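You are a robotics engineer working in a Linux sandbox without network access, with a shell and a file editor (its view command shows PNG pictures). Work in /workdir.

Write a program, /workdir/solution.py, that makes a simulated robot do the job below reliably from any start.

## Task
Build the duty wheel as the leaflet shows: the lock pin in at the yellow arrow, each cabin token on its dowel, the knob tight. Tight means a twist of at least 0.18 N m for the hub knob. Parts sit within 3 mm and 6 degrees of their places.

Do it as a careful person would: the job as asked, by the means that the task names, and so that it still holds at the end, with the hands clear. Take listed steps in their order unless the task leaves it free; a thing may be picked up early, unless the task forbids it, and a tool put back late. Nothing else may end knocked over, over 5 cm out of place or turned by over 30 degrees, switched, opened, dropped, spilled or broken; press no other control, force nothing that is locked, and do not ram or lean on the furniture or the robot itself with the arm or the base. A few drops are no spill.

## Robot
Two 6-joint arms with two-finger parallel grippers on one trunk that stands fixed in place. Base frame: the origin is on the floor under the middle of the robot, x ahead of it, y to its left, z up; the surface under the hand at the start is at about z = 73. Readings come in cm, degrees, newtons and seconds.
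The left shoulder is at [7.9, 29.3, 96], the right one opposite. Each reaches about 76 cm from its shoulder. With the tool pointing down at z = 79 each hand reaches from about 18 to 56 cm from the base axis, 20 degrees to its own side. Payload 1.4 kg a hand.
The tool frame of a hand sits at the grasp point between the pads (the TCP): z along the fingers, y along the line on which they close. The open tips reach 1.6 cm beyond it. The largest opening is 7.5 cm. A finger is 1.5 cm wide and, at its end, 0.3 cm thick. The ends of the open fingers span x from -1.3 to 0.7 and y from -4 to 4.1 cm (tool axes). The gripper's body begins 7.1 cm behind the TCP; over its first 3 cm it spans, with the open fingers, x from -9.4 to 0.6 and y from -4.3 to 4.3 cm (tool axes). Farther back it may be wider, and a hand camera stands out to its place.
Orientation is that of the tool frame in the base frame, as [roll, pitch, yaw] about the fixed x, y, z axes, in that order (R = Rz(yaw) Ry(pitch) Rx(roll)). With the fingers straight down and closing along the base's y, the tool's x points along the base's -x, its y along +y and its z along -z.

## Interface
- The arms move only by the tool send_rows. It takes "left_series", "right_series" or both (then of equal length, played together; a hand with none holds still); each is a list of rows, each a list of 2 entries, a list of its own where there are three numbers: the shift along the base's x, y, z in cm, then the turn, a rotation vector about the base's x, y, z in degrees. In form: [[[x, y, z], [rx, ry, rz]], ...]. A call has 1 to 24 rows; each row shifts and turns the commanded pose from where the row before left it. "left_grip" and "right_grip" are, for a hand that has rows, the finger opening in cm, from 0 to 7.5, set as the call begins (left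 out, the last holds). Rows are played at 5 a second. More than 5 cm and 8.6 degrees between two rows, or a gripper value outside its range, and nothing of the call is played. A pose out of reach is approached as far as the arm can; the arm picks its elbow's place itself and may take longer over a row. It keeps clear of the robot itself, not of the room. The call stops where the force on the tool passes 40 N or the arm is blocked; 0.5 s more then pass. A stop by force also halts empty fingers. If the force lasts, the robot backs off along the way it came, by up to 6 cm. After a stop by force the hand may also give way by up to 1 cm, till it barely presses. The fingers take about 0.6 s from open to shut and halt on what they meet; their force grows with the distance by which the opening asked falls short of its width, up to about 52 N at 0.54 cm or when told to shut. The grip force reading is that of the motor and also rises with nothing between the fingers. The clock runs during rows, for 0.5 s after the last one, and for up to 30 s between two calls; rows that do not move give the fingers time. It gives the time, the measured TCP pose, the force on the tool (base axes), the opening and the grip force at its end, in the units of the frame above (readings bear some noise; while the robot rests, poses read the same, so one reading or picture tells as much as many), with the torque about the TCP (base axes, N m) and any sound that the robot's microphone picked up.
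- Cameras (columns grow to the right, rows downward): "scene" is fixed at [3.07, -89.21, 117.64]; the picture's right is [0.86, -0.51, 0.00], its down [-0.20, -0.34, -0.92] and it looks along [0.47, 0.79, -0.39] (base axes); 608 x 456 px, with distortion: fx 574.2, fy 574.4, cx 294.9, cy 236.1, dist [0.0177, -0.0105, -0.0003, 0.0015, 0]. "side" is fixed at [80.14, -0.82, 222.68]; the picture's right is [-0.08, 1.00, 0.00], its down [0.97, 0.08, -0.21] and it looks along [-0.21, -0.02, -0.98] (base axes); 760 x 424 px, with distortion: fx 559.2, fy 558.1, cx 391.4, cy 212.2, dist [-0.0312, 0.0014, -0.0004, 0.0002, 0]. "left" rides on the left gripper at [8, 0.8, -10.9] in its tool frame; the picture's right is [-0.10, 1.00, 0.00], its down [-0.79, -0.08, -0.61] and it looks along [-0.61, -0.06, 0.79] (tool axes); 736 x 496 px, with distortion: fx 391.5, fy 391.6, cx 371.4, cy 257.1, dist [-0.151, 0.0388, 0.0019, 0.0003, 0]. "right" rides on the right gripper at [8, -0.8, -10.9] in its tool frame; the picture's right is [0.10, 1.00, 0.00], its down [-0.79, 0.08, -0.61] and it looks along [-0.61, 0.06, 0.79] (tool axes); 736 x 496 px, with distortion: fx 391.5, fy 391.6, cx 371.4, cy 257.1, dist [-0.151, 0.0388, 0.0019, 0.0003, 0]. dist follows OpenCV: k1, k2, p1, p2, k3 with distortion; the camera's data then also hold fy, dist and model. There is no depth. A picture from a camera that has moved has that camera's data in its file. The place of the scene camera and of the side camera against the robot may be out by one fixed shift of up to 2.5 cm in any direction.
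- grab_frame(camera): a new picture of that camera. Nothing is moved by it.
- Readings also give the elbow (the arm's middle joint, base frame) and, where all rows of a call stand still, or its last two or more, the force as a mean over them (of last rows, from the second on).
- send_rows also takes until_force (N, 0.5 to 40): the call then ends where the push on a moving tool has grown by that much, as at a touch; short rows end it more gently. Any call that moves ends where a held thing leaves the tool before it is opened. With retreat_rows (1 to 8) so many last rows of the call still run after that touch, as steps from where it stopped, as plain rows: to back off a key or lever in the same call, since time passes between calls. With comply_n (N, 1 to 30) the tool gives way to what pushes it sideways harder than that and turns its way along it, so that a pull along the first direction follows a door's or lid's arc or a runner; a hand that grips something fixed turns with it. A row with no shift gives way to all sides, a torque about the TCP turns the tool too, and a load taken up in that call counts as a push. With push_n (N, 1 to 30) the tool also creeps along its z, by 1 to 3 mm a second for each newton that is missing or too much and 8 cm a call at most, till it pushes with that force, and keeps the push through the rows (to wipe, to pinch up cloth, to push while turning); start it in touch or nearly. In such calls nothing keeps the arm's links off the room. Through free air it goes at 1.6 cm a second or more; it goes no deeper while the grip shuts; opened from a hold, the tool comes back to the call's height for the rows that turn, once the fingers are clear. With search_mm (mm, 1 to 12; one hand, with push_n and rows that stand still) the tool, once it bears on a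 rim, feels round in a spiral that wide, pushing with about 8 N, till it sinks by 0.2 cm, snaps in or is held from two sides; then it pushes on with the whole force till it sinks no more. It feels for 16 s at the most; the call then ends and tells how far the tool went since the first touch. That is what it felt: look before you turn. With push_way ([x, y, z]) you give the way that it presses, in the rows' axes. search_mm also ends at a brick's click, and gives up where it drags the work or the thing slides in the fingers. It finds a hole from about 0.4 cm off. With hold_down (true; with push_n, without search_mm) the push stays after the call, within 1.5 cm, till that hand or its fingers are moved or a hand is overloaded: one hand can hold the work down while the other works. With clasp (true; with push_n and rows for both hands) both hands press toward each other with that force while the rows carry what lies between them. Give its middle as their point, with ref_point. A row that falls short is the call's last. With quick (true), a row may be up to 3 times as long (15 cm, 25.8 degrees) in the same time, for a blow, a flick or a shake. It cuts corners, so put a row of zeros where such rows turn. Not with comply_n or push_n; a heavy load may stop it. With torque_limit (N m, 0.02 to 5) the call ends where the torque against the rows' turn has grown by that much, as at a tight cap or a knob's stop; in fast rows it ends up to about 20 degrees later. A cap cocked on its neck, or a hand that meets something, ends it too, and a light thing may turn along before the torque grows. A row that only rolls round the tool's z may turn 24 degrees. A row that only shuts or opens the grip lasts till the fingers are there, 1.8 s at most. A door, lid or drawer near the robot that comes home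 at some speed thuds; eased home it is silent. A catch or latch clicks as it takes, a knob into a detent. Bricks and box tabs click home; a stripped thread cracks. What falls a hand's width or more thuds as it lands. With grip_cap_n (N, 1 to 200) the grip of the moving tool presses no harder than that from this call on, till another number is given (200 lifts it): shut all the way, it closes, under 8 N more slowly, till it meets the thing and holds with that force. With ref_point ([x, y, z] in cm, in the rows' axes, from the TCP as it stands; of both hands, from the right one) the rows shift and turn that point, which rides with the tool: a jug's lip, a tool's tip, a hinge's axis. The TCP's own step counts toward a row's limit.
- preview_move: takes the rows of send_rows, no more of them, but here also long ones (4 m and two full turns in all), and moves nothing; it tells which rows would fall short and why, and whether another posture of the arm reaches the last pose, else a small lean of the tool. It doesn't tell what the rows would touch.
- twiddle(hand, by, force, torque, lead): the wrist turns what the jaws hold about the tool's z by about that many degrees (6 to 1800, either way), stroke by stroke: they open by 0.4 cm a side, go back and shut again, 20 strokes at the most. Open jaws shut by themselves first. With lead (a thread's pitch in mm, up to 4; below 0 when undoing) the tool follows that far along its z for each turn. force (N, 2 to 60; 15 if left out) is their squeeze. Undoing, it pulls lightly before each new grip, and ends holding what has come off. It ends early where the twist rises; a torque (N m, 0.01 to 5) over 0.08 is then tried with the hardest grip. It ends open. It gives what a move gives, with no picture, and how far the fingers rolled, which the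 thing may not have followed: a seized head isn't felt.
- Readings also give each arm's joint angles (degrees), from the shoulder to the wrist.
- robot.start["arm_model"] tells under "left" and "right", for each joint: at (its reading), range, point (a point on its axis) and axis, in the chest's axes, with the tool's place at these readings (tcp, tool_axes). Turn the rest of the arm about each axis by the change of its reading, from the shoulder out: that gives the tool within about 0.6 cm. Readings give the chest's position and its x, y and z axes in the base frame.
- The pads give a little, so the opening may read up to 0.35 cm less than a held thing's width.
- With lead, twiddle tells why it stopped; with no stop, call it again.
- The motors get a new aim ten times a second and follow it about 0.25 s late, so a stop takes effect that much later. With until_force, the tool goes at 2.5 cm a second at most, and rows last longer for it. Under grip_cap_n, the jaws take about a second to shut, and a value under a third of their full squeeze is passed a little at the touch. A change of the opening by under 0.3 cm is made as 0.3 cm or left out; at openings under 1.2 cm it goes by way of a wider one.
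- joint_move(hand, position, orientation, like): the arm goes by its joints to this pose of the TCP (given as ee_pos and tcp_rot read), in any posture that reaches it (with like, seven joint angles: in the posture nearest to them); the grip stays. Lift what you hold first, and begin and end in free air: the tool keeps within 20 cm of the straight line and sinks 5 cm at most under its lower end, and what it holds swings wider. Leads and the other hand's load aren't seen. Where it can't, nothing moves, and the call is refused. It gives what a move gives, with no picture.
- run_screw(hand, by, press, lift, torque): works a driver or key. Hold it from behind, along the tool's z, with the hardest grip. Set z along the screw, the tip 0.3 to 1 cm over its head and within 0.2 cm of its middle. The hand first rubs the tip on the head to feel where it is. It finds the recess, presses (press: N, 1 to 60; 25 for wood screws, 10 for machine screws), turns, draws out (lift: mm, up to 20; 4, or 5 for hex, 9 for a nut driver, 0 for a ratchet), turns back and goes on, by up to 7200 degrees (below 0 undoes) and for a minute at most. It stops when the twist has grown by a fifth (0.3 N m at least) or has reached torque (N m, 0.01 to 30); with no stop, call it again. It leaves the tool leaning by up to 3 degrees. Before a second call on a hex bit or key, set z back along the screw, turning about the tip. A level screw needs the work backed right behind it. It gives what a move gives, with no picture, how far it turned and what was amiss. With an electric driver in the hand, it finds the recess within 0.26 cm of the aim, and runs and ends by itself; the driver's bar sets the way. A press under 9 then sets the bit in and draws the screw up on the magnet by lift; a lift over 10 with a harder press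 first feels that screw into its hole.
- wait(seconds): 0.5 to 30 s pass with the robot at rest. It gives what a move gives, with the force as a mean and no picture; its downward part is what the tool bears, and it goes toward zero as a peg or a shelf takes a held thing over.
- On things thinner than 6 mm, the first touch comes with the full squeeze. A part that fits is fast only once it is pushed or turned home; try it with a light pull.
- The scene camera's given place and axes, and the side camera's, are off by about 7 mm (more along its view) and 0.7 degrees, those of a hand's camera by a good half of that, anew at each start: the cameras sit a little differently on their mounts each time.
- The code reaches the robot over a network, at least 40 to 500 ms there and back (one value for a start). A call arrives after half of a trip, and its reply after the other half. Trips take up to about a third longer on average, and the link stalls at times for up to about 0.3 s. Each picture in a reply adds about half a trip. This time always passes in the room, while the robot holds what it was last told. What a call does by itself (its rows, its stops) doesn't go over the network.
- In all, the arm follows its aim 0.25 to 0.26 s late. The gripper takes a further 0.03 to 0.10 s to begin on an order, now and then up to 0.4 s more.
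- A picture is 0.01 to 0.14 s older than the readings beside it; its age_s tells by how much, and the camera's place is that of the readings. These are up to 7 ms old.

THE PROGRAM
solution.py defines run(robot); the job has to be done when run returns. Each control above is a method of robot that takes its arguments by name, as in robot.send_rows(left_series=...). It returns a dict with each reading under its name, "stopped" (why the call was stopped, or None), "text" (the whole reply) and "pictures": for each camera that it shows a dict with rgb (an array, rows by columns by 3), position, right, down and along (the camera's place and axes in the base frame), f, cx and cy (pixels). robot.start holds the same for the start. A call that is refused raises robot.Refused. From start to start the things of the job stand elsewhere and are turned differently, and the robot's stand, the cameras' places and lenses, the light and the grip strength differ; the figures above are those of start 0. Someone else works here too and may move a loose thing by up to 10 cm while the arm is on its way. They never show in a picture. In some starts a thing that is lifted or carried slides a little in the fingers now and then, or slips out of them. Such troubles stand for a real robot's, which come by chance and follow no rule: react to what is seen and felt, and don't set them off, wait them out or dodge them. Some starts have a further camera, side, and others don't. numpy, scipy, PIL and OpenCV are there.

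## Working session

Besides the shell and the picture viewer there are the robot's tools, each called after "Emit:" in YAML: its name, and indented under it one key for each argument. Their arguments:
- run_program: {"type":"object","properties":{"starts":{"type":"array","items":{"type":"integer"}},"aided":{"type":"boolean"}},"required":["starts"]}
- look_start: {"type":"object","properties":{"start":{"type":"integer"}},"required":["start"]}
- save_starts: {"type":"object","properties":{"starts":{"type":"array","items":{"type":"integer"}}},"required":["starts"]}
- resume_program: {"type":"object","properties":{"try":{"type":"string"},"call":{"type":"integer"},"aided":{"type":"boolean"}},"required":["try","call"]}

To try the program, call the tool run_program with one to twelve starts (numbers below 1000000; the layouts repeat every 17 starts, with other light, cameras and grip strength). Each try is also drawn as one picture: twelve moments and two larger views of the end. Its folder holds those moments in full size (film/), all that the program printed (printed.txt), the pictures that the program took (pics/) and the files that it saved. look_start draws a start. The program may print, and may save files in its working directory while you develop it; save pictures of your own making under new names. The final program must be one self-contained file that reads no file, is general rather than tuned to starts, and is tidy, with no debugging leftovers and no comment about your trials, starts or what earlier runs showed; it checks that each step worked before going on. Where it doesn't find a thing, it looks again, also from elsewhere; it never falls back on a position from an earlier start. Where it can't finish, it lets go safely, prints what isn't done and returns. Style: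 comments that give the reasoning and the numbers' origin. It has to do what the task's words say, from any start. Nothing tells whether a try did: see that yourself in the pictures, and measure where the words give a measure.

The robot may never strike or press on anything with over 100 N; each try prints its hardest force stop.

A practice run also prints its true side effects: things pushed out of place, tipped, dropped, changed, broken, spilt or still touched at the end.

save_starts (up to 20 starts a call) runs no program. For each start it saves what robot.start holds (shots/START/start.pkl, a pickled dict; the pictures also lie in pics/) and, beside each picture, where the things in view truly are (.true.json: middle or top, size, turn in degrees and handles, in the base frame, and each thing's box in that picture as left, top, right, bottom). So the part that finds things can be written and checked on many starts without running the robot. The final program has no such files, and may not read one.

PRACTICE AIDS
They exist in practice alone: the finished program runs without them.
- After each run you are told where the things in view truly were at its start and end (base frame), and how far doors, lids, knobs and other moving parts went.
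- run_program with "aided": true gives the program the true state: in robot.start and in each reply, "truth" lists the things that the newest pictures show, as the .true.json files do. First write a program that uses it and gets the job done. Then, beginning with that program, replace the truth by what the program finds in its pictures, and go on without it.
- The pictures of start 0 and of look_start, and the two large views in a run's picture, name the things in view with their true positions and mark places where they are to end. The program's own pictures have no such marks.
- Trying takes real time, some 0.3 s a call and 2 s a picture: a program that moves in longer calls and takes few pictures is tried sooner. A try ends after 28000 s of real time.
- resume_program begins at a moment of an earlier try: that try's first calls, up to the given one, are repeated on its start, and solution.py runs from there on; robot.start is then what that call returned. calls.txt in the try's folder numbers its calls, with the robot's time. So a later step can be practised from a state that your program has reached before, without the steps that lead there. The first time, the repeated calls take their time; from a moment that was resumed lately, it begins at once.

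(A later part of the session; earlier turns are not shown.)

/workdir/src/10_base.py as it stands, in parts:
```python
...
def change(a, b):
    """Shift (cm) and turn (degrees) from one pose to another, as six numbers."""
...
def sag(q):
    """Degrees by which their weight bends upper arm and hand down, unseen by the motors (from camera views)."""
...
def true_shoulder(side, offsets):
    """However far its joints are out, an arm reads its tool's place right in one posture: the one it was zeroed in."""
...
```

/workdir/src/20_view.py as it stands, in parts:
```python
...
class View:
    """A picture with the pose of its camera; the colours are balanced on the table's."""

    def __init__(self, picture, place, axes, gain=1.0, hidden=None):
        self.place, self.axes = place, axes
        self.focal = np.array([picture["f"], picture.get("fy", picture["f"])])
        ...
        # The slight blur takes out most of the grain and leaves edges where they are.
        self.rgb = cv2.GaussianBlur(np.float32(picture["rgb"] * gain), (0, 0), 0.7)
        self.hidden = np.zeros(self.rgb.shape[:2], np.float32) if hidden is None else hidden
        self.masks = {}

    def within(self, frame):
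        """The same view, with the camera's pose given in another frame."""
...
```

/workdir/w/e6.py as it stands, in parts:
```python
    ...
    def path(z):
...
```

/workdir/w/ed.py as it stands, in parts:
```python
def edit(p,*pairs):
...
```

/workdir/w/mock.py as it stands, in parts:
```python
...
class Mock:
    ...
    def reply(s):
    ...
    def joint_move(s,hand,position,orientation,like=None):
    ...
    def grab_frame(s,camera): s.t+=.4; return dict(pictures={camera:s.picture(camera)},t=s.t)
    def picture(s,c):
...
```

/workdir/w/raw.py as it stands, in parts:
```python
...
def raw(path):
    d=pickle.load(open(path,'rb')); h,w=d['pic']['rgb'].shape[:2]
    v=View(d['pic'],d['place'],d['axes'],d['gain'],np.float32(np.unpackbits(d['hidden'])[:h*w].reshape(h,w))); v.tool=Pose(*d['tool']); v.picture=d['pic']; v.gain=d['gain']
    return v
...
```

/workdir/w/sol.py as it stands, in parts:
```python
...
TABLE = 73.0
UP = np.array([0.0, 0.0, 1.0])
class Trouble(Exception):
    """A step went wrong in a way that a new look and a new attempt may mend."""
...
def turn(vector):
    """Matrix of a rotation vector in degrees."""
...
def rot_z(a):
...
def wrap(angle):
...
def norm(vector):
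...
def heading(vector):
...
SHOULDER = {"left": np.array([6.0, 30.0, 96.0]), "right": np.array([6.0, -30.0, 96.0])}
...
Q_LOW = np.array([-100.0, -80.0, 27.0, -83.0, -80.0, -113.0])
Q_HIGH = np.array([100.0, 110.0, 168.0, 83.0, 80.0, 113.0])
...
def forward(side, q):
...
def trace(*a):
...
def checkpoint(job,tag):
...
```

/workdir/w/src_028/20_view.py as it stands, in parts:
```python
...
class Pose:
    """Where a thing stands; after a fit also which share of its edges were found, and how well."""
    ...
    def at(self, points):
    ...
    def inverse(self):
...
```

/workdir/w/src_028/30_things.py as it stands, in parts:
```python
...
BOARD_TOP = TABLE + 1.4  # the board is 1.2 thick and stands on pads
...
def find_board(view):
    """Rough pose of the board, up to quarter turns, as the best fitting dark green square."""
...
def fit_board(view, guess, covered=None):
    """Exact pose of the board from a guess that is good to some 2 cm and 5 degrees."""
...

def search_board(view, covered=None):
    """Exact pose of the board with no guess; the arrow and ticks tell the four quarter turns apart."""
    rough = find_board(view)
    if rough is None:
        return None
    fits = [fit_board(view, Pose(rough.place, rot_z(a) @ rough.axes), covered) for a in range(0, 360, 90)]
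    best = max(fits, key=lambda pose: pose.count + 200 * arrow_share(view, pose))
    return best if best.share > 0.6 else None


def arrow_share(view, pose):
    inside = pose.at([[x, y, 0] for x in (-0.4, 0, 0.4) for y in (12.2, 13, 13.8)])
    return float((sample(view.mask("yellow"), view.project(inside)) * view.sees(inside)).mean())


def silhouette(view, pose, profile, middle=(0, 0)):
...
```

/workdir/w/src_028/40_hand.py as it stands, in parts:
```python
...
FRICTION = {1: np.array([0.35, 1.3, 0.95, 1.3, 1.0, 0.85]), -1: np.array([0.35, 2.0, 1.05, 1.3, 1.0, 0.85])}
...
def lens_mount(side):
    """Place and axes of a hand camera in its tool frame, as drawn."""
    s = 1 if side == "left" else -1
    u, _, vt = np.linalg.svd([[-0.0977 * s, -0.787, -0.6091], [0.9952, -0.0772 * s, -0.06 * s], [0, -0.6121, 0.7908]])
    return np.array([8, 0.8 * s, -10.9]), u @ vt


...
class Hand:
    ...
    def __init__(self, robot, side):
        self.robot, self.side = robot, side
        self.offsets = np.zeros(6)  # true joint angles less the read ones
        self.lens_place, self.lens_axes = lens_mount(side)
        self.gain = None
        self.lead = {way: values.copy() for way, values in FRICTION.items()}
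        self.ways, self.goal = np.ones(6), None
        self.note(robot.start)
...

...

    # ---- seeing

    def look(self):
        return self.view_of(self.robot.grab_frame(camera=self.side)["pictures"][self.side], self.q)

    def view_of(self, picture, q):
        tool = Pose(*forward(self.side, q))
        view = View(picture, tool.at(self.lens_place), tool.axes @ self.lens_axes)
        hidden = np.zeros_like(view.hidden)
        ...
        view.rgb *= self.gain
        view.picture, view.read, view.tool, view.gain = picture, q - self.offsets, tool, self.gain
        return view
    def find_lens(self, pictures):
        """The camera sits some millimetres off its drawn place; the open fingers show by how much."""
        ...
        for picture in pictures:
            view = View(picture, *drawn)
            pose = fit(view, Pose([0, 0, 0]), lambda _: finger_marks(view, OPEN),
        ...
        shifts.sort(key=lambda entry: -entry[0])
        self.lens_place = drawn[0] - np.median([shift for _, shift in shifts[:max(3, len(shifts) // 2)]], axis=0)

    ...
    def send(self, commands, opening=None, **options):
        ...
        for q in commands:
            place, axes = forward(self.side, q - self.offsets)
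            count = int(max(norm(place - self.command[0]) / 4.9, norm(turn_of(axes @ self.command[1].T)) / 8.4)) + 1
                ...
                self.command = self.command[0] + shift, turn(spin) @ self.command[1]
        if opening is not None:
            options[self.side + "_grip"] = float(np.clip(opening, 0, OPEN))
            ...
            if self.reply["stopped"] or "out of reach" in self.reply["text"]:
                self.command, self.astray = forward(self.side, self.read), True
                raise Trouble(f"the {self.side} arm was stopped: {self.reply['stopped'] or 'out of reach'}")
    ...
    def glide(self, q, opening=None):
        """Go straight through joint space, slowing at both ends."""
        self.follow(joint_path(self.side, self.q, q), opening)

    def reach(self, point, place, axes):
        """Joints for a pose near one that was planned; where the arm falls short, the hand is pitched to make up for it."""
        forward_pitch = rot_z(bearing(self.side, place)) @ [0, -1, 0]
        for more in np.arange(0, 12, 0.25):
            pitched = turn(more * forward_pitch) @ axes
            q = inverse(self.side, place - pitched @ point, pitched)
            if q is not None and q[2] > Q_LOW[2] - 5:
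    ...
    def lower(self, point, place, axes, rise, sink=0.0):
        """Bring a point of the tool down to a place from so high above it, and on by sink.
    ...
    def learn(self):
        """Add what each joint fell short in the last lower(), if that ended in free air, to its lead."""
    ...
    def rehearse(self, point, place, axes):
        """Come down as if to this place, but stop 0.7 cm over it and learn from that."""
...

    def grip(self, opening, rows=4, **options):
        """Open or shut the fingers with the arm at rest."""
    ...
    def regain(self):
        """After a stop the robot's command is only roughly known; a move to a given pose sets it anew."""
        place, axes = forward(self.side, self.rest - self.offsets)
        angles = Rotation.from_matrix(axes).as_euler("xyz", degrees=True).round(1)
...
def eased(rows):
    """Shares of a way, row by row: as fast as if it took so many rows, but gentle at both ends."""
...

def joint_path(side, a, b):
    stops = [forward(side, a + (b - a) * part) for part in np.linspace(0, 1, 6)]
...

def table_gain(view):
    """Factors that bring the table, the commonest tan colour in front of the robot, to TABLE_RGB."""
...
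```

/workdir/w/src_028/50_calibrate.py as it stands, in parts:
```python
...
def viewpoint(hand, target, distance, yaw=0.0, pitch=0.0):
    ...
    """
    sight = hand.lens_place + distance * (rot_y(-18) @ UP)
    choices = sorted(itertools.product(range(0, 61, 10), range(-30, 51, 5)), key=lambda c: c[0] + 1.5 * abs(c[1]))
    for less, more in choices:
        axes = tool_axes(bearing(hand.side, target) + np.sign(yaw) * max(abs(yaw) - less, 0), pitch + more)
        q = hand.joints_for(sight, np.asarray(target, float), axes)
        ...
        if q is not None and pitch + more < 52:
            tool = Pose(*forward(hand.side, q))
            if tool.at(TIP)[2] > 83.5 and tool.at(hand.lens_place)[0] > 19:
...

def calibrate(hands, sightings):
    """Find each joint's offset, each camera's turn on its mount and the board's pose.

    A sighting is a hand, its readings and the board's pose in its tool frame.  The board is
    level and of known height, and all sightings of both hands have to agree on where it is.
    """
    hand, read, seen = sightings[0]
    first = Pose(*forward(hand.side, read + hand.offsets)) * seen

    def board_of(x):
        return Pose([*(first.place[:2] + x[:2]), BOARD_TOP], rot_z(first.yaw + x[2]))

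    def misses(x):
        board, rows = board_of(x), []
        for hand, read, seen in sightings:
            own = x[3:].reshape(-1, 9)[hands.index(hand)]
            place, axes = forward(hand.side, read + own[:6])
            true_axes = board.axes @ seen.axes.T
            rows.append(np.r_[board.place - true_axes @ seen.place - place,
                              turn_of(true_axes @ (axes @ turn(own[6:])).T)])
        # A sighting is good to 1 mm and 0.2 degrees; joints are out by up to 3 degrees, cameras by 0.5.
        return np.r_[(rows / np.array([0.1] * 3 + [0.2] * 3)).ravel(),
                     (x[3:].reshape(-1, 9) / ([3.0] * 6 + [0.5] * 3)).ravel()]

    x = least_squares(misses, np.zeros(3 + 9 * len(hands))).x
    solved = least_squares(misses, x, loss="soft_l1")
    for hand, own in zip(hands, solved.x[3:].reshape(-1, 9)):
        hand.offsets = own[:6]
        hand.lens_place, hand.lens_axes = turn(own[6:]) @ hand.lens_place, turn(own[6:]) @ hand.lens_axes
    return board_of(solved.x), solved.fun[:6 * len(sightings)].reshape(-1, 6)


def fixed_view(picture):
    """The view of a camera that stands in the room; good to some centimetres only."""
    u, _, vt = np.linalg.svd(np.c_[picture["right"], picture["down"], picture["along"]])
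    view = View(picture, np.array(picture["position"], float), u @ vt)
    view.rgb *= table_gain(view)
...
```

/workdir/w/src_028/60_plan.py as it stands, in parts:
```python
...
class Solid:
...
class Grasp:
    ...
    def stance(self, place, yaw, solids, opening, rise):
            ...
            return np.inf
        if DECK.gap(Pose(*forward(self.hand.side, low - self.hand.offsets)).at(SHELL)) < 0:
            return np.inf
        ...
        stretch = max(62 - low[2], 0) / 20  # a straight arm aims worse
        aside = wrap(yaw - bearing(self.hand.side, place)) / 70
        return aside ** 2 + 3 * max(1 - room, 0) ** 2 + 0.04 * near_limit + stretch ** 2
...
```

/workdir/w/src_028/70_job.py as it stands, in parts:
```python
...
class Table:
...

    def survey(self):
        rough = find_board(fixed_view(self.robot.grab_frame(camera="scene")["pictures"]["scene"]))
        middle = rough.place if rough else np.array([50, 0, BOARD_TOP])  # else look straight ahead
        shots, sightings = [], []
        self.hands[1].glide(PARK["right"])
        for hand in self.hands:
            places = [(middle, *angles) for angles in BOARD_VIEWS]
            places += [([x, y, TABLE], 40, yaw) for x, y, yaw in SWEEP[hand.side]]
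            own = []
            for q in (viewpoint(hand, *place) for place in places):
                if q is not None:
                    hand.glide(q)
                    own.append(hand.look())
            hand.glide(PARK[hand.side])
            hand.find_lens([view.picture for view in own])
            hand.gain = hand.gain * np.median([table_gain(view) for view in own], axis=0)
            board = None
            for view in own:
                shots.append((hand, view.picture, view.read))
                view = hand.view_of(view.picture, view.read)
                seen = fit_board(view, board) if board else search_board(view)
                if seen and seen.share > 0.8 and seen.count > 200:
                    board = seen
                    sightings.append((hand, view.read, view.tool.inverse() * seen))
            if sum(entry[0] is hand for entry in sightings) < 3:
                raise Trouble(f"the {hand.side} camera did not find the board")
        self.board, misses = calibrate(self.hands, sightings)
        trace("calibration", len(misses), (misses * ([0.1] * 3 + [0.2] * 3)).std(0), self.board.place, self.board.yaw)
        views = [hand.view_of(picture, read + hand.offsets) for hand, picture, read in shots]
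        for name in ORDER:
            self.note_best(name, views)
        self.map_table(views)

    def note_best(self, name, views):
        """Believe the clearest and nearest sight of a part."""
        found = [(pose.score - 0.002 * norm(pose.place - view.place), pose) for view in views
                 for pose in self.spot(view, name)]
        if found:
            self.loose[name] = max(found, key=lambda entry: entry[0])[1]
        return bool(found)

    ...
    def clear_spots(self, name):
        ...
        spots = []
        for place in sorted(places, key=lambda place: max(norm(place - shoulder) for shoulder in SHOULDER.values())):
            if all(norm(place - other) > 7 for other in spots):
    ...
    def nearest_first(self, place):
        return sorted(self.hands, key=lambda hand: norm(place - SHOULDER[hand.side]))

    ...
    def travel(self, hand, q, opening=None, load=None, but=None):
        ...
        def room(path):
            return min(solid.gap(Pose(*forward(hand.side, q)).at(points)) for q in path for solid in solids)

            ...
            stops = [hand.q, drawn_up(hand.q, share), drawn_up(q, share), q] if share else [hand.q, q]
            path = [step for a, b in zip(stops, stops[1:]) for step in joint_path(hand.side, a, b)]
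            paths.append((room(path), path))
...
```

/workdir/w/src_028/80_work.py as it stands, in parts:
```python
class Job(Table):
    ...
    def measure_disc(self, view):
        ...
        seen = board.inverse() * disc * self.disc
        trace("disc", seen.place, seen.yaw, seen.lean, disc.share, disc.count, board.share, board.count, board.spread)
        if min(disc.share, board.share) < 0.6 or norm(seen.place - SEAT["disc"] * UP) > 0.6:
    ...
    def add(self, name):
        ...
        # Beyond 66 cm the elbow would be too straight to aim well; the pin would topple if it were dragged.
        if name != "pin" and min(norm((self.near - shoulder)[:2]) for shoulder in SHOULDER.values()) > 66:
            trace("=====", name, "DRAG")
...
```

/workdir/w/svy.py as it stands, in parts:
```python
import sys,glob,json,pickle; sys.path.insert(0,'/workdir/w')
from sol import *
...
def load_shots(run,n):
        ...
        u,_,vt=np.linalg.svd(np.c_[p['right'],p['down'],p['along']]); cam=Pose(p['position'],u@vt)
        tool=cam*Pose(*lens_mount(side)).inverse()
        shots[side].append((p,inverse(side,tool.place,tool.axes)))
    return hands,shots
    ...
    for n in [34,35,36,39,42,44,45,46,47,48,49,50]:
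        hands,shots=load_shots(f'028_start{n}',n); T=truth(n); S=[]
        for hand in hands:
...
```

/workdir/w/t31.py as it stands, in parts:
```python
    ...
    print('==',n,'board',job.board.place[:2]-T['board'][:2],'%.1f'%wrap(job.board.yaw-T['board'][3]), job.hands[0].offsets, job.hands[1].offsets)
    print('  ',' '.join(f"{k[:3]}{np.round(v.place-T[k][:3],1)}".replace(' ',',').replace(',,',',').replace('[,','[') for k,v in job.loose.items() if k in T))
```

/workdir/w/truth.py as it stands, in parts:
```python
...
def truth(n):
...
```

```bash
cd /workdir; cat > /tmp/ed2.py <<'EOF'
import sys; sys.path.insert(0,'/workdir/w')
from ed import edit
edit('src/40_hand.py',
(('        self.offsets = np.zeros(6)  # true','    # ---- seeing'),'''        self.offsets = np.zeros(6)  # true joint angles less the read ones and the sag
        self.shoulder = true_shoulder(side, self.offsets)
        self.lens_place, self.lens_axes = lens_mount(side)
        self.gain = None
        self.lead = {way: values.copy() for way, values in FRICTION.items()}
        self.ways, self.goal = np.ones(6), None
        self.note(robot.start)
        self.command, self.astray = self.as_read(self.q), False

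    def note(self, reply):
        """Take in a reply's readings.  The pose is given in finer steps than the angles, so both are used."""
        a, s = reply[self.side + "_joint angles"], 1 if self.side == "right" else -1
        q = np.array([s * a[0], a[1], a[3], a[4], s * (90 - a[5]), -s * a[6]], float)
        given = Pose(reply[self.side + "_ee_pos"],
                     Rotation.from_euler("xyz", reply[self.side + "_tcp_rot"], degrees=True).as_matrix())
        tool = forward(SHOULDER[self.side], q)
        jacobian = np.transpose([change(tool, forward(SHOULDER[self.side], q + step)) * 100 for step in np.eye(6) / 100])
        weight = np.array([4.0, 4, 4, 1, 1, 1])
        slope, miss = np.vstack([jacobian * weight[:, None], np.eye(6)]), np.r_[change(tool, given) * weight, np.zeros(6)]
        self.read = q + np.linalg.lstsq(slope, miss, rcond=None)[0]
        self.opening = reply[self.side + "_grip_width"]
        self.reply = reply

    def true(self, read):
        return read + self.offsets + sag(read)

    def as_read(self, q):
        """The tool's pose as the robot reads it and takes it as a command, at these true angles."""
        return forward(SHOULDER[self.side], q - self.offsets - sag(q - self.offsets))

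    @property
    def q(self):
        return self.true(self.read)

    @property
    def pose(self):
        return forward(self.shoulder, self.q)

    def bearing(self, place):
        return heading(np.asarray(place) - self.shoulder)

    def distance(self, place):
        return norm((np.asarray(place) - self.shoulder)[:2])

    def joints_for(self, point, place, axes):
        """True joint angles that bring a point of the tool to a place; None if out of range."""
        q = inverse(self.shoulder, place - axes @ point, axes)
        return q if q is not None and (q > Q_LOW).all() and (q < Q_HIGH).all() else None

'''),
('["pictures"][self.side], self.q)','["pictures"][self.side], self.read)'),
('''    def view_of(self, picture, q):
        tool = Pose(*forward(self.side, q))''','''    def view_of(self, picture, read):
        tool = forward(self.shoulder, self.true(read))'''),
('''        view.picture, view.read, view.tool, view.gain = picture, q - self.offsets, tool, self.gain''',
'''        view.picture, view.read, view.tool = picture, read, tool
        view.gain = self.gain  # DEV'''),
(('            place, axes = forward(self.side, q - self.offsets)','        if opening is not None:'),'''            goal = self.as_read(q)
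            way = change(self.command, goal)
            for left in range(int(max(norm(way[:3]) / 4.9, norm(way[3:]) / 8.4)) + 1, 0, -1):
                # Rows are rounded here, so that the command kept here stays that of the robot.
                way = change(self.command, goal) / left
                shift, spin = way[:3].round(2), way[3:].round(1)
                rows.append([shift.tolist(), spin.tolist()])
                self.command = Pose(self.command.place + shift, turn(spin) @ self.command.axes)
'''),
('self.command, self.astray = forward(self.side, self.read), True','self.command, self.astray = self.as_read(self.q), True'),
('joint_path(self.side, ','joint_path('),
('rot_z(bearing(self.side, place))','rot_z(self.bearing(place))'),
('inverse(self.side, place - pitched','inverse(self.shoulder, place - pitched'),
('''    def grip(self, opening, rows=4''','''    def settle(self, point, place, axes, rise):
        """Come down round something with open fingers, until the readings are within 3.5 mm of the place."""
        self.rehearse(point, place + (rise - 2.5) * UP, axes)
        for _ in range(4):
            self.lower(point, place, axes, rise)
            if norm(place - self.pose.at(point)) < 0.35:
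                return
            self.learn()
        raise Trouble(f"the {self.side} hand does not get to its place")

    def grip(self, opening, rows=4'''),
(('        place, axes = forward(self.side, self.rest - self.offsets)','        self.lead = {way: values.copy() for way, values in FRICTION.items()}\n        self.astray'),
'''        goal = self.as_read(self.rest)
        place, angles = goal.place.round(2), Rotation.from_matrix(goal.axes).as_euler("xyz", degrees=True).round(1)
        self.note(self.robot.joint_move(hand=self.side, position=place.tolist(), orientation=angles.tolist(),
                                        like=list(self.reply[self.side + "_joint angles"])))
        self.command = Pose(place, Rotation.from_euler("xyz", angles, degrees=True).as_matrix())
'''),
(('def joint_path(side','def table_gain'),'''def joint_path(a, b):
    stops = [forward(0, a + (b - a) * part) for part in np.linspace(0, 1, 6)]
    rows = 5 * max(max(norm(way[:3]) / 4, norm(way[3:]) / 7.5) for way in map(change, stops, stops[1:]))
    return [a + (b - a) * part for part in eased(rows)]


'''))
edit('src/50_calibrate.py',
('bearing(hand.side, target)','hand.bearing(target)'),
('Pose(*forward(hand.side, q))','forward(hand.shoulder, q)'),
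(('def calibrate(','def fixed_view'),'''def calibrate(hands, sightings):
    """Find each joint's offset and each camera's turn on its mount; returns the board's pose.

    A sighting is a hand, its readings and the board's pose in its camera's frame.  The board is
    level and of known height, and all sightings of both hands have to agree on where it is.
    """
    hand, read, seen = sightings[0]
    first = forward(hand.shoulder, hand.true(read)) * hand.lens * seen
    # For each arm: six joint offsets, the camera's turn about the fingers and a small rest shift.
    usual = np.array([1.5, 1.5, 2, 3, 3, 3] + [0.5] * 3 + [0.15] * 3)

    def adopt(x):
        for hand, own in zip(hands, x[3:].reshape(len(hands), -1)):
            hand.offsets, hand.shoulder = own[:6], true_shoulder(hand.side, own[:6]) + own[9:]
            hand.lens = Pose([0, 0, 0], turn(own[6:9])) * hand.mount
        return Pose([*(first.place[:2] + x[:2]), BOARD_TOP], rot_z(first.yaw + x[2]))

    def misses(x):
        board = adopt(x)
        rows = [change(forward(hand.shoulder, hand.true(read)), board * (hand.lens * seen).inverse())
                for hand, read, seen in sightings]
        # A sighting is good to 1 mm and 0.2 degrees.
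        return np.r_[np.ravel(rows / np.repeat([0.1, 0.2], 3)), np.ravel(x[3:].reshape(len(hands), -1) / usual)]

    rough = least_squares(misses, np.zeros(3 + len(usual) * len(hands)))
    solved = least_squares(misses, rough.x, loss="soft_l1")
    trace("calibration", [sum(s[0] is h for s in sightings) for h in hands], (solved.fun[:6 * len(sightings)].reshape(-1, 6) * np.repeat([0.1, 0.2], 3)).std(0), solved.x[3:9], solved.x[15:21])
    return adopt(solved.x)


'''),
('hand.lens_place','hand.lens.place'))
edit('src/40_hand.py',
('''        self.lens_place, self.lens_axes = lens_mount(side)
''','''        self.lens = self.mount = lens_mount(side)  # the camera in the tool frame, with and without its calibrated turn
'''),
('''    """Place and axes of a hand camera in its tool frame, as drawn."""''','''    """The pose of a hand camera in its tool frame, as drawn."""'''),
('return np.array([8, 0.8 * s, -10.9]), u @ vt','return Pose([8, 0.8 * s, -10.9], u @ vt)'),
('View(picture, tool.at(self.lens_place), tool.axes @ self.lens_axes)','View(picture, tool * self.lens)'),
('view = View(picture, *drawn)','view = View(picture, drawn)'),
('''        self.lens_place = drawn[0] - np.median([shift for _, shift in shifts[:max(3, len(shifts) // 2)]], axis=0)''',
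'''        shift = np.median([shift for _, shift in shifts[:max(3, len(shifts) // 2)]], axis=0)
        self.lens = self.mount = Pose(drawn.place - shift, drawn.axes)'''))
edit('src/50_calibrate.py',('View(picture, np.array(picture["position"], float), u @ vt)','View(picture, Pose(picture["position"], u @ vt))'))
edit('src/20_view.py',
('''    def __init__(self, picture, place, axes, gain=1.0, hidden=None):
        self.place, self.axes = place, axes''','''    def __init__(self, picture, camera):
        self.place, self.axes = camera.place, camera.axes'''),
('np.float32(picture["rgb"] * gain)','np.float32(picture["rgb"])'),
('np.zeros(self.rgb.shape[:2], np.float32) if hidden is None else hidden','np.zeros(self.rgb.shape[:2], np.float32)'))
edit('src/30_things.py',
(('def search_board(','def arrow_share'),'''def search_board(view, covered=None):
    """Exact pose of the board with no guess; the arrow and ticks tell the four quarter turns apart."""
    for tilt in (0, 4, -4):  # until it is calibrated, a camera may look higher or lower by that much
        frame = Pose(view.place, turn(tilt * view.axes[:, 0])) * Pose(-view.place)
        tilted = view.within(frame)
        rough = find_board(tilted)
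        if rough is not None:
            fits = [fit_board(tilted, Pose(rough.place, rot_z(a) @ rough.axes), covered) for a in range(0, 360, 90)]
            best = max(fits, key=lambda pose: pose.count + 200 * arrow_share(tilted, pose))
            if best.share > 0.8 and best.count > 100:
                return frame * best
    return None


'''))
edit('src/60_plan.py',
('Pose(*forward(self.hand.side, low - self.hand.offsets)).at(SHELL)','self.hand.as_read(low).at(SHELL)'),
('bearing(self.hand.side, place)','self.hand.bearing(place)'))
edit('src/70_job.py',
(('    def survey(self):','    def note_best'),'''    def survey(self):
        """Look at the board and over the table with both hands; calibrate them and find all things."""
        rough = find_board(fixed_view(self.robot.grab_frame(camera="scene")["pictures"]["scene"]))
        middle = rough.place if rough else np.array([50, 0, BOARD_TOP])  # else look straight ahead
        shots = []
        self.hands[1].glide(PARK["right"])
        for hand in self.hands:
            places = [(middle, *angles) for angles in BOARD_VIEWS]
            places += [([x, y, TABLE], 40, yaw) for x, y, yaw in SWEEP[hand.side]]
            for q in (viewpoint(hand, *place) for place in places):
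                if q is not None:
                    hand.glide(q)
                    shots.append((hand, hand.look()))
            hand.glide(PARK[hand.side])
        self.study(shots)

    def study(self, shots):
        for hand in self.hands:
            own = [view for other, view in shots if other is hand]
            hand.find_lens([view.picture for view in own])
            hand.gain = hand.gain * np.median([table_gain(view) for view in own], axis=0)
        # Two or three views give a first calibration, with which the board is easily found in the others.
        sightings = {}
        for first in (True, False, False):
            for k, (hand, shot) in enumerate(shots):
                if first and sum(entry[0] is hand for entry in sightings.values()) >= 3:
                    continue
                view = hand.view_of(shot.picture, shot.read)
                seen = search_board(view) if first else fit_board(view, self.board)
                if seen and (first or seen.share > 0.8 and seen.count > 180):
                    sightings[k] = hand, view.read, Pose(view.place, view.axes).inverse() * seen
            if not sightings:
                raise Trouble("the board is nowhere to be seen")
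            self.board = calibrate(self.hands, list(sightings.values()))
        for hand in self.hands:
            if sum(entry[0] is hand for entry in sightings.values()) < 3:
                raise Trouble(f"the {hand.side} camera did not find the board")
        views = [hand.view_of(shot.picture, shot.read) for hand, shot in shots]
        for name in ORDER:
            self.note_best(name, views)
        self.map_table(views)

'''),
('solid.gap(Pose(*forward(hand.side, q)).at(points))','solid.gap(forward(hand.shoulder, q).at(points))'),
('joint_path(hand.side, ','joint_path('),
('key=lambda hand: norm(place - SHOULDER[hand.side]))','key=lambda hand: hand.distance(place))'),
('max(norm(place - shoulder) for shoulder in SHOULDER.values())','max(hand.distance(place) for hand in self.hands)'))
edit('src/80_work.py',
('bearing(hand.side, ','hand.bearing('),('joint_path(hand.side, ','joint_path('),(', board.spread)',')'),
('min(norm((self.near - shoulder)[:2]) for shoulder in SHOULDER.values())','min(hand.distance(self.near) for hand in self.hands)'))
edit('w/svy.py',('cam*Pose(*lens_mount(side)).inverse()','cam*lens_mount(side).inverse()'),('inverse(side,tool','inverse(SHOULDER[side],tool'))
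edit('w/raw.py',("v=View(d['pic'],d['place'],d['axes'],d['gain'],np.float32(np.unpackbits(d['hidden'])[:h*w].reshape(h,w)));","v=View(d['pic'],Pose(d['place'],d['axes'])); v.rgb*=d['gain']; v.hidden=np.float32(np.unpackbits(d['hidden'])[:h*w].reshape(h,w));"))
EOF
python /tmp/ed2.py; bash w/build.sh; cat > w/t38.py <<'EOF'
import sys; sys.path.insert(0,'/workdir/w')
from svy import *
import sol,time
sol.trace=lambda *a: last.append(a)
E=[]; jobs={}
for n in map(int,sys.argv[1:]):
    last=[]; t=time.time()
    hands,shots=load_shots(f'028_start{n}',n); T=truth(n)
    job=Job(hands[0].robot); job.study([(h,h.view_of(p,q)) for h in job.hands for p,q in shots[h.side]])
    print('==',n,'%.0fs'%(time.time()-t),'board',job.board.place[:2]-T['board'][:2],'%.1f'%wrap(job.board.yaw-T['board'][3]),[a[1] for a in last],*last[-1][2:])
    print('  ',' '.join(f"{k[:3]}{np.round(v.place-T[k][:3],1)}".replace(' ',',').replace(',,',',').replace('[,','[') for k,v in job.loose.items() if k in T),len(job.loose))
    E+=[v.place-T[k][:3] for k,v in job.loose.items() if k in T]
    sol.checkpoint(job,f'w{n}'); os.replace(f'state_w{n}.pkl',f'/tmp/state_{n}.pkl')
print(np.mean(E,0),np.std(E,0))
EOF
python w/t38.py 34 35 36 39 42 44 > /tmp/o1 & python w/t38.py 45 46 47 48 49 50 > /tmp/o2; wait; cat /tmp/o1 /tmp/o2
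```

```text
== 34 15s board [-0.02 -0.06] 0.1 [[3, 3], [6, 7], [6, 7]] [0.07 0.11 0.08 0.2  0.12 0.1 ] [ 0.37 -0.38  0.44 -0.95 -0.72  1.72] [ 0.21 -0.7   0.12  0.18 -1.01  3.28]
   spa[-0.2,-0.2,-0.1] dis[-0.2,-0.6,0.1] pin[-0.1,0.2,-0.1] blu[0.,,0.3,-0.,] yel[-0.,,0.1,-0.2] red[0.1,-0.,-0.,] gre[-0.3,0.6,-0.,] pur[-0.2,0.2,-0.,] ora[-0.1,0.1,-0.1] col[0.2,0.1,-0.1] kno[-0.1,0.,-0.1] 11
== 35 13s board [-0.08  0.02] -0.2 [[3, 3], [10, 7], [10, 7]] [0.09 0.13 0.08 0.21 0.12 0.14] [-0.17 -0.8   0.02  1.63  0.53  2.3 ] [ 0.31 -0.68 -0.29  1.44 -0.71  2.88]
   spa[-0.3,-0.2,-0.1] dis[-0.1,-0.4,-0.2] pin[-0.,-0.1,-0.1] blu[-0.1,0.1,-0.,] yel[-0.2,0.,-0.,] red[-0.2,0.6,-0.1] gre[-0.2,-0.2,-0.,] pur[-0.3,-0.3,-0.1] ora[0.1,0.2,-0.,] col[-0.2,0.1,0.,] kno[-0.2,-0.2,-0.1] 11
== 36 12s board [-0.03  0.08] 0.1 [[3, 3], [10, 8], [10, 8]] [0.09 0.13 0.09 0.22 0.13 0.13] [-0.7  -1.04 -0.03  0.45  2.88 -1.43] [-0.57 -0.77  0.57  1.74  1.79  0.57]
   spa[0.3,0.3,-0.1] dis[-0.3,-0.5,-0.1] pin[0.3,0.2,-0.2] blu[0.1,0.2,-0.,] yel[0.2,0.2,-0.1] red[-0.,,0.1,-0.1] gre[0.,,0.1,-0.1] pur[-0.2,0.6,-0.1] ora[-0.,,0.1,-0.1] col[-0.4,-0.2,-0.,] kno[-0.2,0.7,-0.1] 11
== 39 19s board [-0.07 -0.2 ] 0.1 [[3, 3], [3, 8], [10, 8]] [0.09 0.12 0.1  0.27 0.14 0.16] [-1.13 -0.58 -0.08  3.78  2.65 -0.29] [-0.2  -1.1  -0.18  3.4   1.35  2.47]
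   spa[-0.5,0.5,-0.1] dis[-0.1,-0.,-0.1] pin[0.1,-0.3,-0.,] blu[-0.2,0.5,-0.,] yel[0.4,0.1,-0.1] red[-0.1,0.2,-0.1] gre[-0.1,-0.,-0.,] pur[-0.2,0.5,-0.,] ora[-0.2,0.1,-0.1] col[-0.3,0.5,-0.,] kno[0.1,-0.3,-0.,] 11
== 42 13s board [-0.01 -0.05] -0.5 [[3, 3], [10, 8], [10, 8]] [0.12 0.2  0.46 0.43 0.34 0.2 ] [ 0.28 -0.96 -0.16  3.71 -1.15  0.01] [ 0.26 -0.35 -0.88  5.59 -1.24  0.12]
   spa[0.3,0.1,-0.1] dis[-0.8,-0.7,-0.1] pin[-1.2,-0.8,-0.1] blu[0.,,0.3,-0.,] yel[0.4,0.,-0.,] red[0.,,0.1,-0.1] gre[-0.,,0.2,-0.1] pur[-0.2,0.6,-0.1] ora[-0.3,0.6,-0.2] col[-0.4,-0.1,-0.1] kno[0.7,0.2,-0.,] 11
== 44 12s board [-0.01 -0.15] -0.1 [[3, 3], [11, 7], [11, 7]] [0.09 0.12 0.13 0.23 0.13 0.16] [ 0.02 -0.7   0.03  2.57 -0.53  0.49] [ 0.28 -0.62  0.11  0.73 -0.87 -0.26]
   spa[-0.1,0.2,-0.1] dis[-0.1,-0.1,-0.3] pin[-0.1,-0.3,-0.1] blu[-0.1,-0.1,-0.,] yel[0.1,-0.1,0.,] red[0.1,-0.1,-0.,] gre[-0.1,0.2,-0.,] pur[-0.3,0.5,-0.,] ora[-0.1,-0.2,-0.1] col[-0.3,0.5,0.,] kno[-0.5,0.5,-0.1] 11
[-0.11  0.08 -0.07] [0.27 0.33 0.05]
== 45 12s board [ 0.   -0.04] 0.2 [[3, 3], [9, 10], [9, 10]] [0.12 0.14 0.14 0.28 0.13 0.17] [-0.08 -1.45 -1.08  5.99 -0.2   1.75] [ 0.43 -0.52 -0.86 -1.24 -0.46 -1.44]
   spa[-0.1,0.2,-0.1] dis[-0.,-0.6,0.1] pin[-0.1,0.1,-0.1] blu[-0.6,0.3,-0.1] yel[-0.,,0.1,-0.1] red[-0.3,0.,-0.2] gre[-0.5,0.4,-0.1] pur[-0.3,-0.2,-0.1] ora[0.,-0.1,-0.1] col[-0.4,0.4,-0.1] kno[-0.7,0.5,-0.1] 11
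== 46 13s board [-0.02 -0.04] 0.4 [[3, 3], [10, 8], [10, 8]] [0.06 0.14 0.08 0.34 0.13 0.19] [ 0.18 -0.5  -0.35  0.17 -0.43 -3.71] [-0.08 -1.2   0.33 -0.    0.75  0.71]
   spa[-0.3,0.,-0.1] dis[0.1,-0.3,-0.1] pin[0.1,-0.8,-0.7] blu[-0.2,0.4,-0.,] yel[-0.,,0.,-0.1] red[-0.2,0.4,-0.,] gre[-0.1,0.1,-0.,] pur[-0.5,0.8,-0.,] ora[-0.5,0.8,-0.2] col[0.,,0.1,-0.1] kno[-0.6,0.7,-0.1] 11
== 47 12s board [-0.02 -0.12] 0.4 [[3, 3], [10, 8], [10, 8]] [0.13 0.11 0.1  0.31 0.11 0.17] [ 0.4  -0.09 -0.05 -0.61 -0.89 -0.32] [ 0.15 -0.54 -0.4   0.23 -0.21  1.11]
   spa[0.2,-0.1,-0.1] dis[-0.,-0.7,0.1] pin[-0.,,0.,-0.1] blu[0.1,0.2,-0.,] yel[0.1,0.1,-0.1] red[-0.4,0.7,-0.1] gre[0.1,0.3,-0.,] pur[0.,,0.2,-0.,] ora[0.1,0.1,-0.1] col[-0.1,0.1,-0.,] kno[-0.5,0.7,-0.1] 11
== 48 12s board [ 0.06 -0.04] 0.3 [[3, 3], [9, 9], [10, 9]] [0.08 0.15 0.09 0.23 0.12 0.16] [ 0.86 -0.52 -0.37 -1.59 -2.48  0.6 ] [-0.27 -0.77 -0.18 -2.48  1.74  1.52]
   spa[-0.4,-0.,-0.2] dis[0.,-0.7,-0.1] pin[0.3,0.3,-0.1] blu[-0.1,-0.1,-0.1] yel[0.1,0.3,-0.1] red[-0.4,0.4,-0.1] gre[-0.,,0.1,-0.1] pur[-0.6,0.6,-0.1] ora[-0.2,0.1,-0.1] col[-0.1,-0.1,-0.,] kno[0.,,0.1,-0.1] 11
== 49 12s board [-0.02 -0.03] 0.3 [[3, 3], [8, 10], [8, 10]] [0.11 0.12 0.09 0.3  0.12 0.16] [-0.1   0.14 -2.29 -4.42  1.9   0.46] [-0.44 -1.01  0.2   2.69  0.81 -0.02]
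   spa[-0.1,0.2,-0.,] dis[-0.2,-0.3,-0.1] pin[-0.1,0.1,0.,] blu[-0.2,0.1,-0.,] yel[-0.,-0.,-0.] red[-0.2,0.5,-0.1] gre[-0.,,0.1,-0.,] pur[-0.4,0.8,-0.1] ora[0.1,0.3,-0.,] col[-0.3,0.4,0.,] kno[-0.,,0.4,-0.1] 11
== 50 12s board [ 0.12 -0.02] -0.1 [[3, 3], [8, 9], [8, 9]] [0.07 0.1  0.09 0.33 0.12 0.27] [-0.09 -0.14  0.01 -2.16  1.48 -2.48] [ 0.5  -0.85  0.2   0.62 -1.11  0.05]
   spa[0.6,-0.1,-0.1] dis[0.2,-0.2,0.1] pin[-0.1,0.4,-0.1] blu[-0.4,0.6,-0.1] yel[-0.5,0.9,-0.4] red[-0.1,0.5,-0.1] gre[0.1,-0.1,-0.,] pur[-0.8,1.,-0.1] ora[-0.1,-0.1,-0.1] col[-0.3,0.7,0.,] kno[-0.8,0.5,-0.2] 11
[-0.16  0.19 -0.08] [0.26 0.37 0.1 ]
```

```bash
cd /workdir && ls && ls w src && wc -l src/* && cat src/10_base.py
```

```text
__pycache__
pics
runs
shots
solution.py
src
start0
w
src:
10_base.py
20_view.py
30_things.py
40_hand.py
50_calibrate.py
60_plan.py
70_job.py
80_work.py

w:
__pycache__
a.png
b.png
build.sh
c.png
cal.pkl
dev.py
e1.py
e10.py
e2.py
e3.py
e4.py
e5.py
e6.py
e7.py
e8.py
e9.py
ed.py
fits.pkl
harness.py
kin0.py
last.sh
mock.py
mont.py
off.py
px.pkl
raw.py
sol.py
src_028
svy.pkl
svy.py
t1.py
t10.py
t11.py
t12.py
t13.py
t14.py
t15.py
t16.py
t17.py
t18.py
t19.py
t2.py
t20.py
t21.py
t22.py
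t23.py
t24.py
t25.py
t26.py
t27.py
t28.py
t29.py
t3.py
t30.py
t31.py
t32.py
t33.pkl
t33.py
t34.py
t35.py
t36.py
t37.py
t38.py
t4.py
t5.py
t6.py
t7.py
t8.py
t9.py
truth.py
vis.py
zoom.py
  154 src/10_base.py
  247 src/20_view.py
  202 src/30_things.py
  289 src/40_hand.py
   63 src/50_calibrate.py
  106 src/60_plan.py
  266 src/70_job.py
  532 src/80_work.py
 1859 total
"""Build the duty wheel: spacer, disc, lock pin, six tokens, collar, knob."""
import collections
import copy
import functools
import itertools
from dataclasses import dataclass, replace

import cv2
import numpy as np
from scipy.optimize import least_squares
from scipy.spatial.transform import Rotation

TABLE = 73.0
UP = np.array([0.0, 0.0, 1.0])


class Trouble(Exception):
    """A step went wrong in a way that a new look and a new attempt may mend."""


# ---------------------------------------------------------------- rotations

def turn(vector):
    """Matrix of a rotation vector in degrees."""
    return cv2.Rodrigues(np.radians(np.asarray(vector, float)))[0]


def turn_of(matrix):
    """Rotation vector of a matrix, in degrees."""
    return Rotation.from_matrix(matrix).as_rotvec(degrees=True)


def rot_x(a):
    return turn([a, 0, 0])


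def rot_y(a):
    return turn([0, a, 0])


def rot_z(a):
    return turn([0, 0, a])


def wrap(angle):
    return (angle + 180) % 360 - 180


def norm(vector):
    return float(np.linalg.norm(vector))


def heading(vector):
    return float(np.degrees(np.arctan2(vector[1], vector[0])))


def angle_between(a, b):
    return float(np.degrees(np.arctan2(norm(np.cross(a, b)), np.dot(a, b))))


def turn_onto(a, b):
    """Smallest rotation that takes the unit vector a to the unit vector b."""
    axis = np.cross(a, b)
    return turn(axis / (norm(axis) + 1e-12) * angle_between(a, b))


class Pose:
    """Where a thing stands; after a fit also how many and which share of its edges were found."""

    def __init__(self, place, axes=np.eye(3)):
        self.place, self.axes = np.array(place, float), axes
        self.share, self.count, self.score = 0.0, 0, 0.0

    def at(self, points):
        return np.asarray(points, float) @ self.axes.T + self.place

    def local(self, points):
        return (np.asarray(points, float) - self.place) @ self.axes

    def __mul__(self, other):
        return Pose(self.at(other.place), self.axes @ other.axes)

    def inverse(self):
        return Pose(-self.place @ self.axes, self.axes.T)

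    @property
    def yaw(self):
        return heading(self.axes[:, 0])

    @property
    def lean(self):
        return angle_between(self.axes[:, 2], UP)


# --------------------------------------------------------------- kinematics
# Lengths and ranges are those of robot.start["arm_model"].  The six angles are
# counted alike for both arms: base, shoulder, elbow, wrist pitch, wrist swing, roll.

SHOULDER = {"left": np.array([6.0, 30.0, 96.0]), "right": np.array([6.0, -30.0, 96.0])}
UPPER_ARM, FOREARM, WRIST, TOOL = 26.4, np.array([24.5, 0, 6.0]), 7.4, np.array([4.4, 0, 16.63])
DOWN = np.diag([-1.0, 1.0, -1.0])
# A few degrees inside the stops, and the elbow 13 degrees short of straight, so that
# there is room for the command to lead the joint by its friction.
Q_LOW = np.array([-100.0, -80.0, 27.0, -83.0, -80.0, -113.0])
Q_HIGH = np.array([100.0, 110.0, 168.0, 83.0, 80.0, 113.0])


def tool_axes(yaw, pitch):
    """Fingers down, their tips tilted by pitch toward the heading yaw."""
    return rot_z(yaw) @ rot_y(-pitch) @ DOWN


def forward(shoulder, q):
    slope = q[1] + q[2] - 90
    hand = rot_y(slope + q[3] - 90)
    wrist = rot_y(q[1])[:, 2] * UPPER_ARM + rot_y(slope) @ FOREARM - hand[:, 2] * WRIST + [2, 0, 0]
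    base = rot_z(q[0])
    axes = base @ hand @ rot_x(q[4]) @ rot_z(q[5]) @ DOWN
    return Pose(shoulder + base @ wrist + axes @ TOOL, axes)


def inverse(shoulder, place, axes):
    """Joint angles for a tool pose, or None where the arm is too short."""
    wrist = place - axes @ TOOL - shoulder
    base = heading(wrist)
    m = rot_z(-base) @ axes @ DOWN
    hand = np.degrees(np.arctan2(m[0, 2], m[2, 2]))
    swing = np.degrees(np.arcsin(np.clip(-m[1, 2], -1, 1)))
    roll = np.degrees(np.arctan2(m[1, 0], m[1, 1]))
    x, _, z = rot_z(-base) @ wrist + rot_y(hand)[:, 2] * WRIST - [2, 0, 0]
    fore = norm(FOREARM)
    c = (x * x + z * z - UPPER_ARM ** 2 - fore ** 2) / (2 * UPPER_ARM * fore)
    if abs(c) > 1:
        return None
    bend = np.arccos(c)
    lift = np.degrees(np.arctan2(x, z) - np.arctan2(fore * np.sin(bend), UPPER_ARM + fore * c))
    elbow = np.degrees(bend + np.arctan2(FOREARM[2], FOREARM[0]))
    return np.array([base, lift, elbow, hand - lift - elbow + 180, swing, roll])


def change(a, b):
    """Shift (cm) and turn (degrees) from one pose to another, as six numbers."""
    return np.r_[b.place - a.place, turn_of(b.axes @ a.axes.T)]


def sag(q):
    """Degrees by which their weight bends upper arm and hand down, unseen by the motors (from camera views)."""
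    return np.array([0, 0.5, 0, 1.6, 0, 0]) * np.sin(np.radians([0, q[1], 0, 180 - q[1:4].sum(), 0, 0]))


def true_shoulder(side, offsets):
    """However far its joints are out, an arm reads its tool's place right in one posture: the one it was zeroed in."""
    zeroed = np.array([-5.0 if side == "left" else 5.0, 29, 85, 66, 0, 0])
    return forward(SHOULDER[side], zeroed).place - forward(0, zeroed + offsets + sag(zeroed)).place
```

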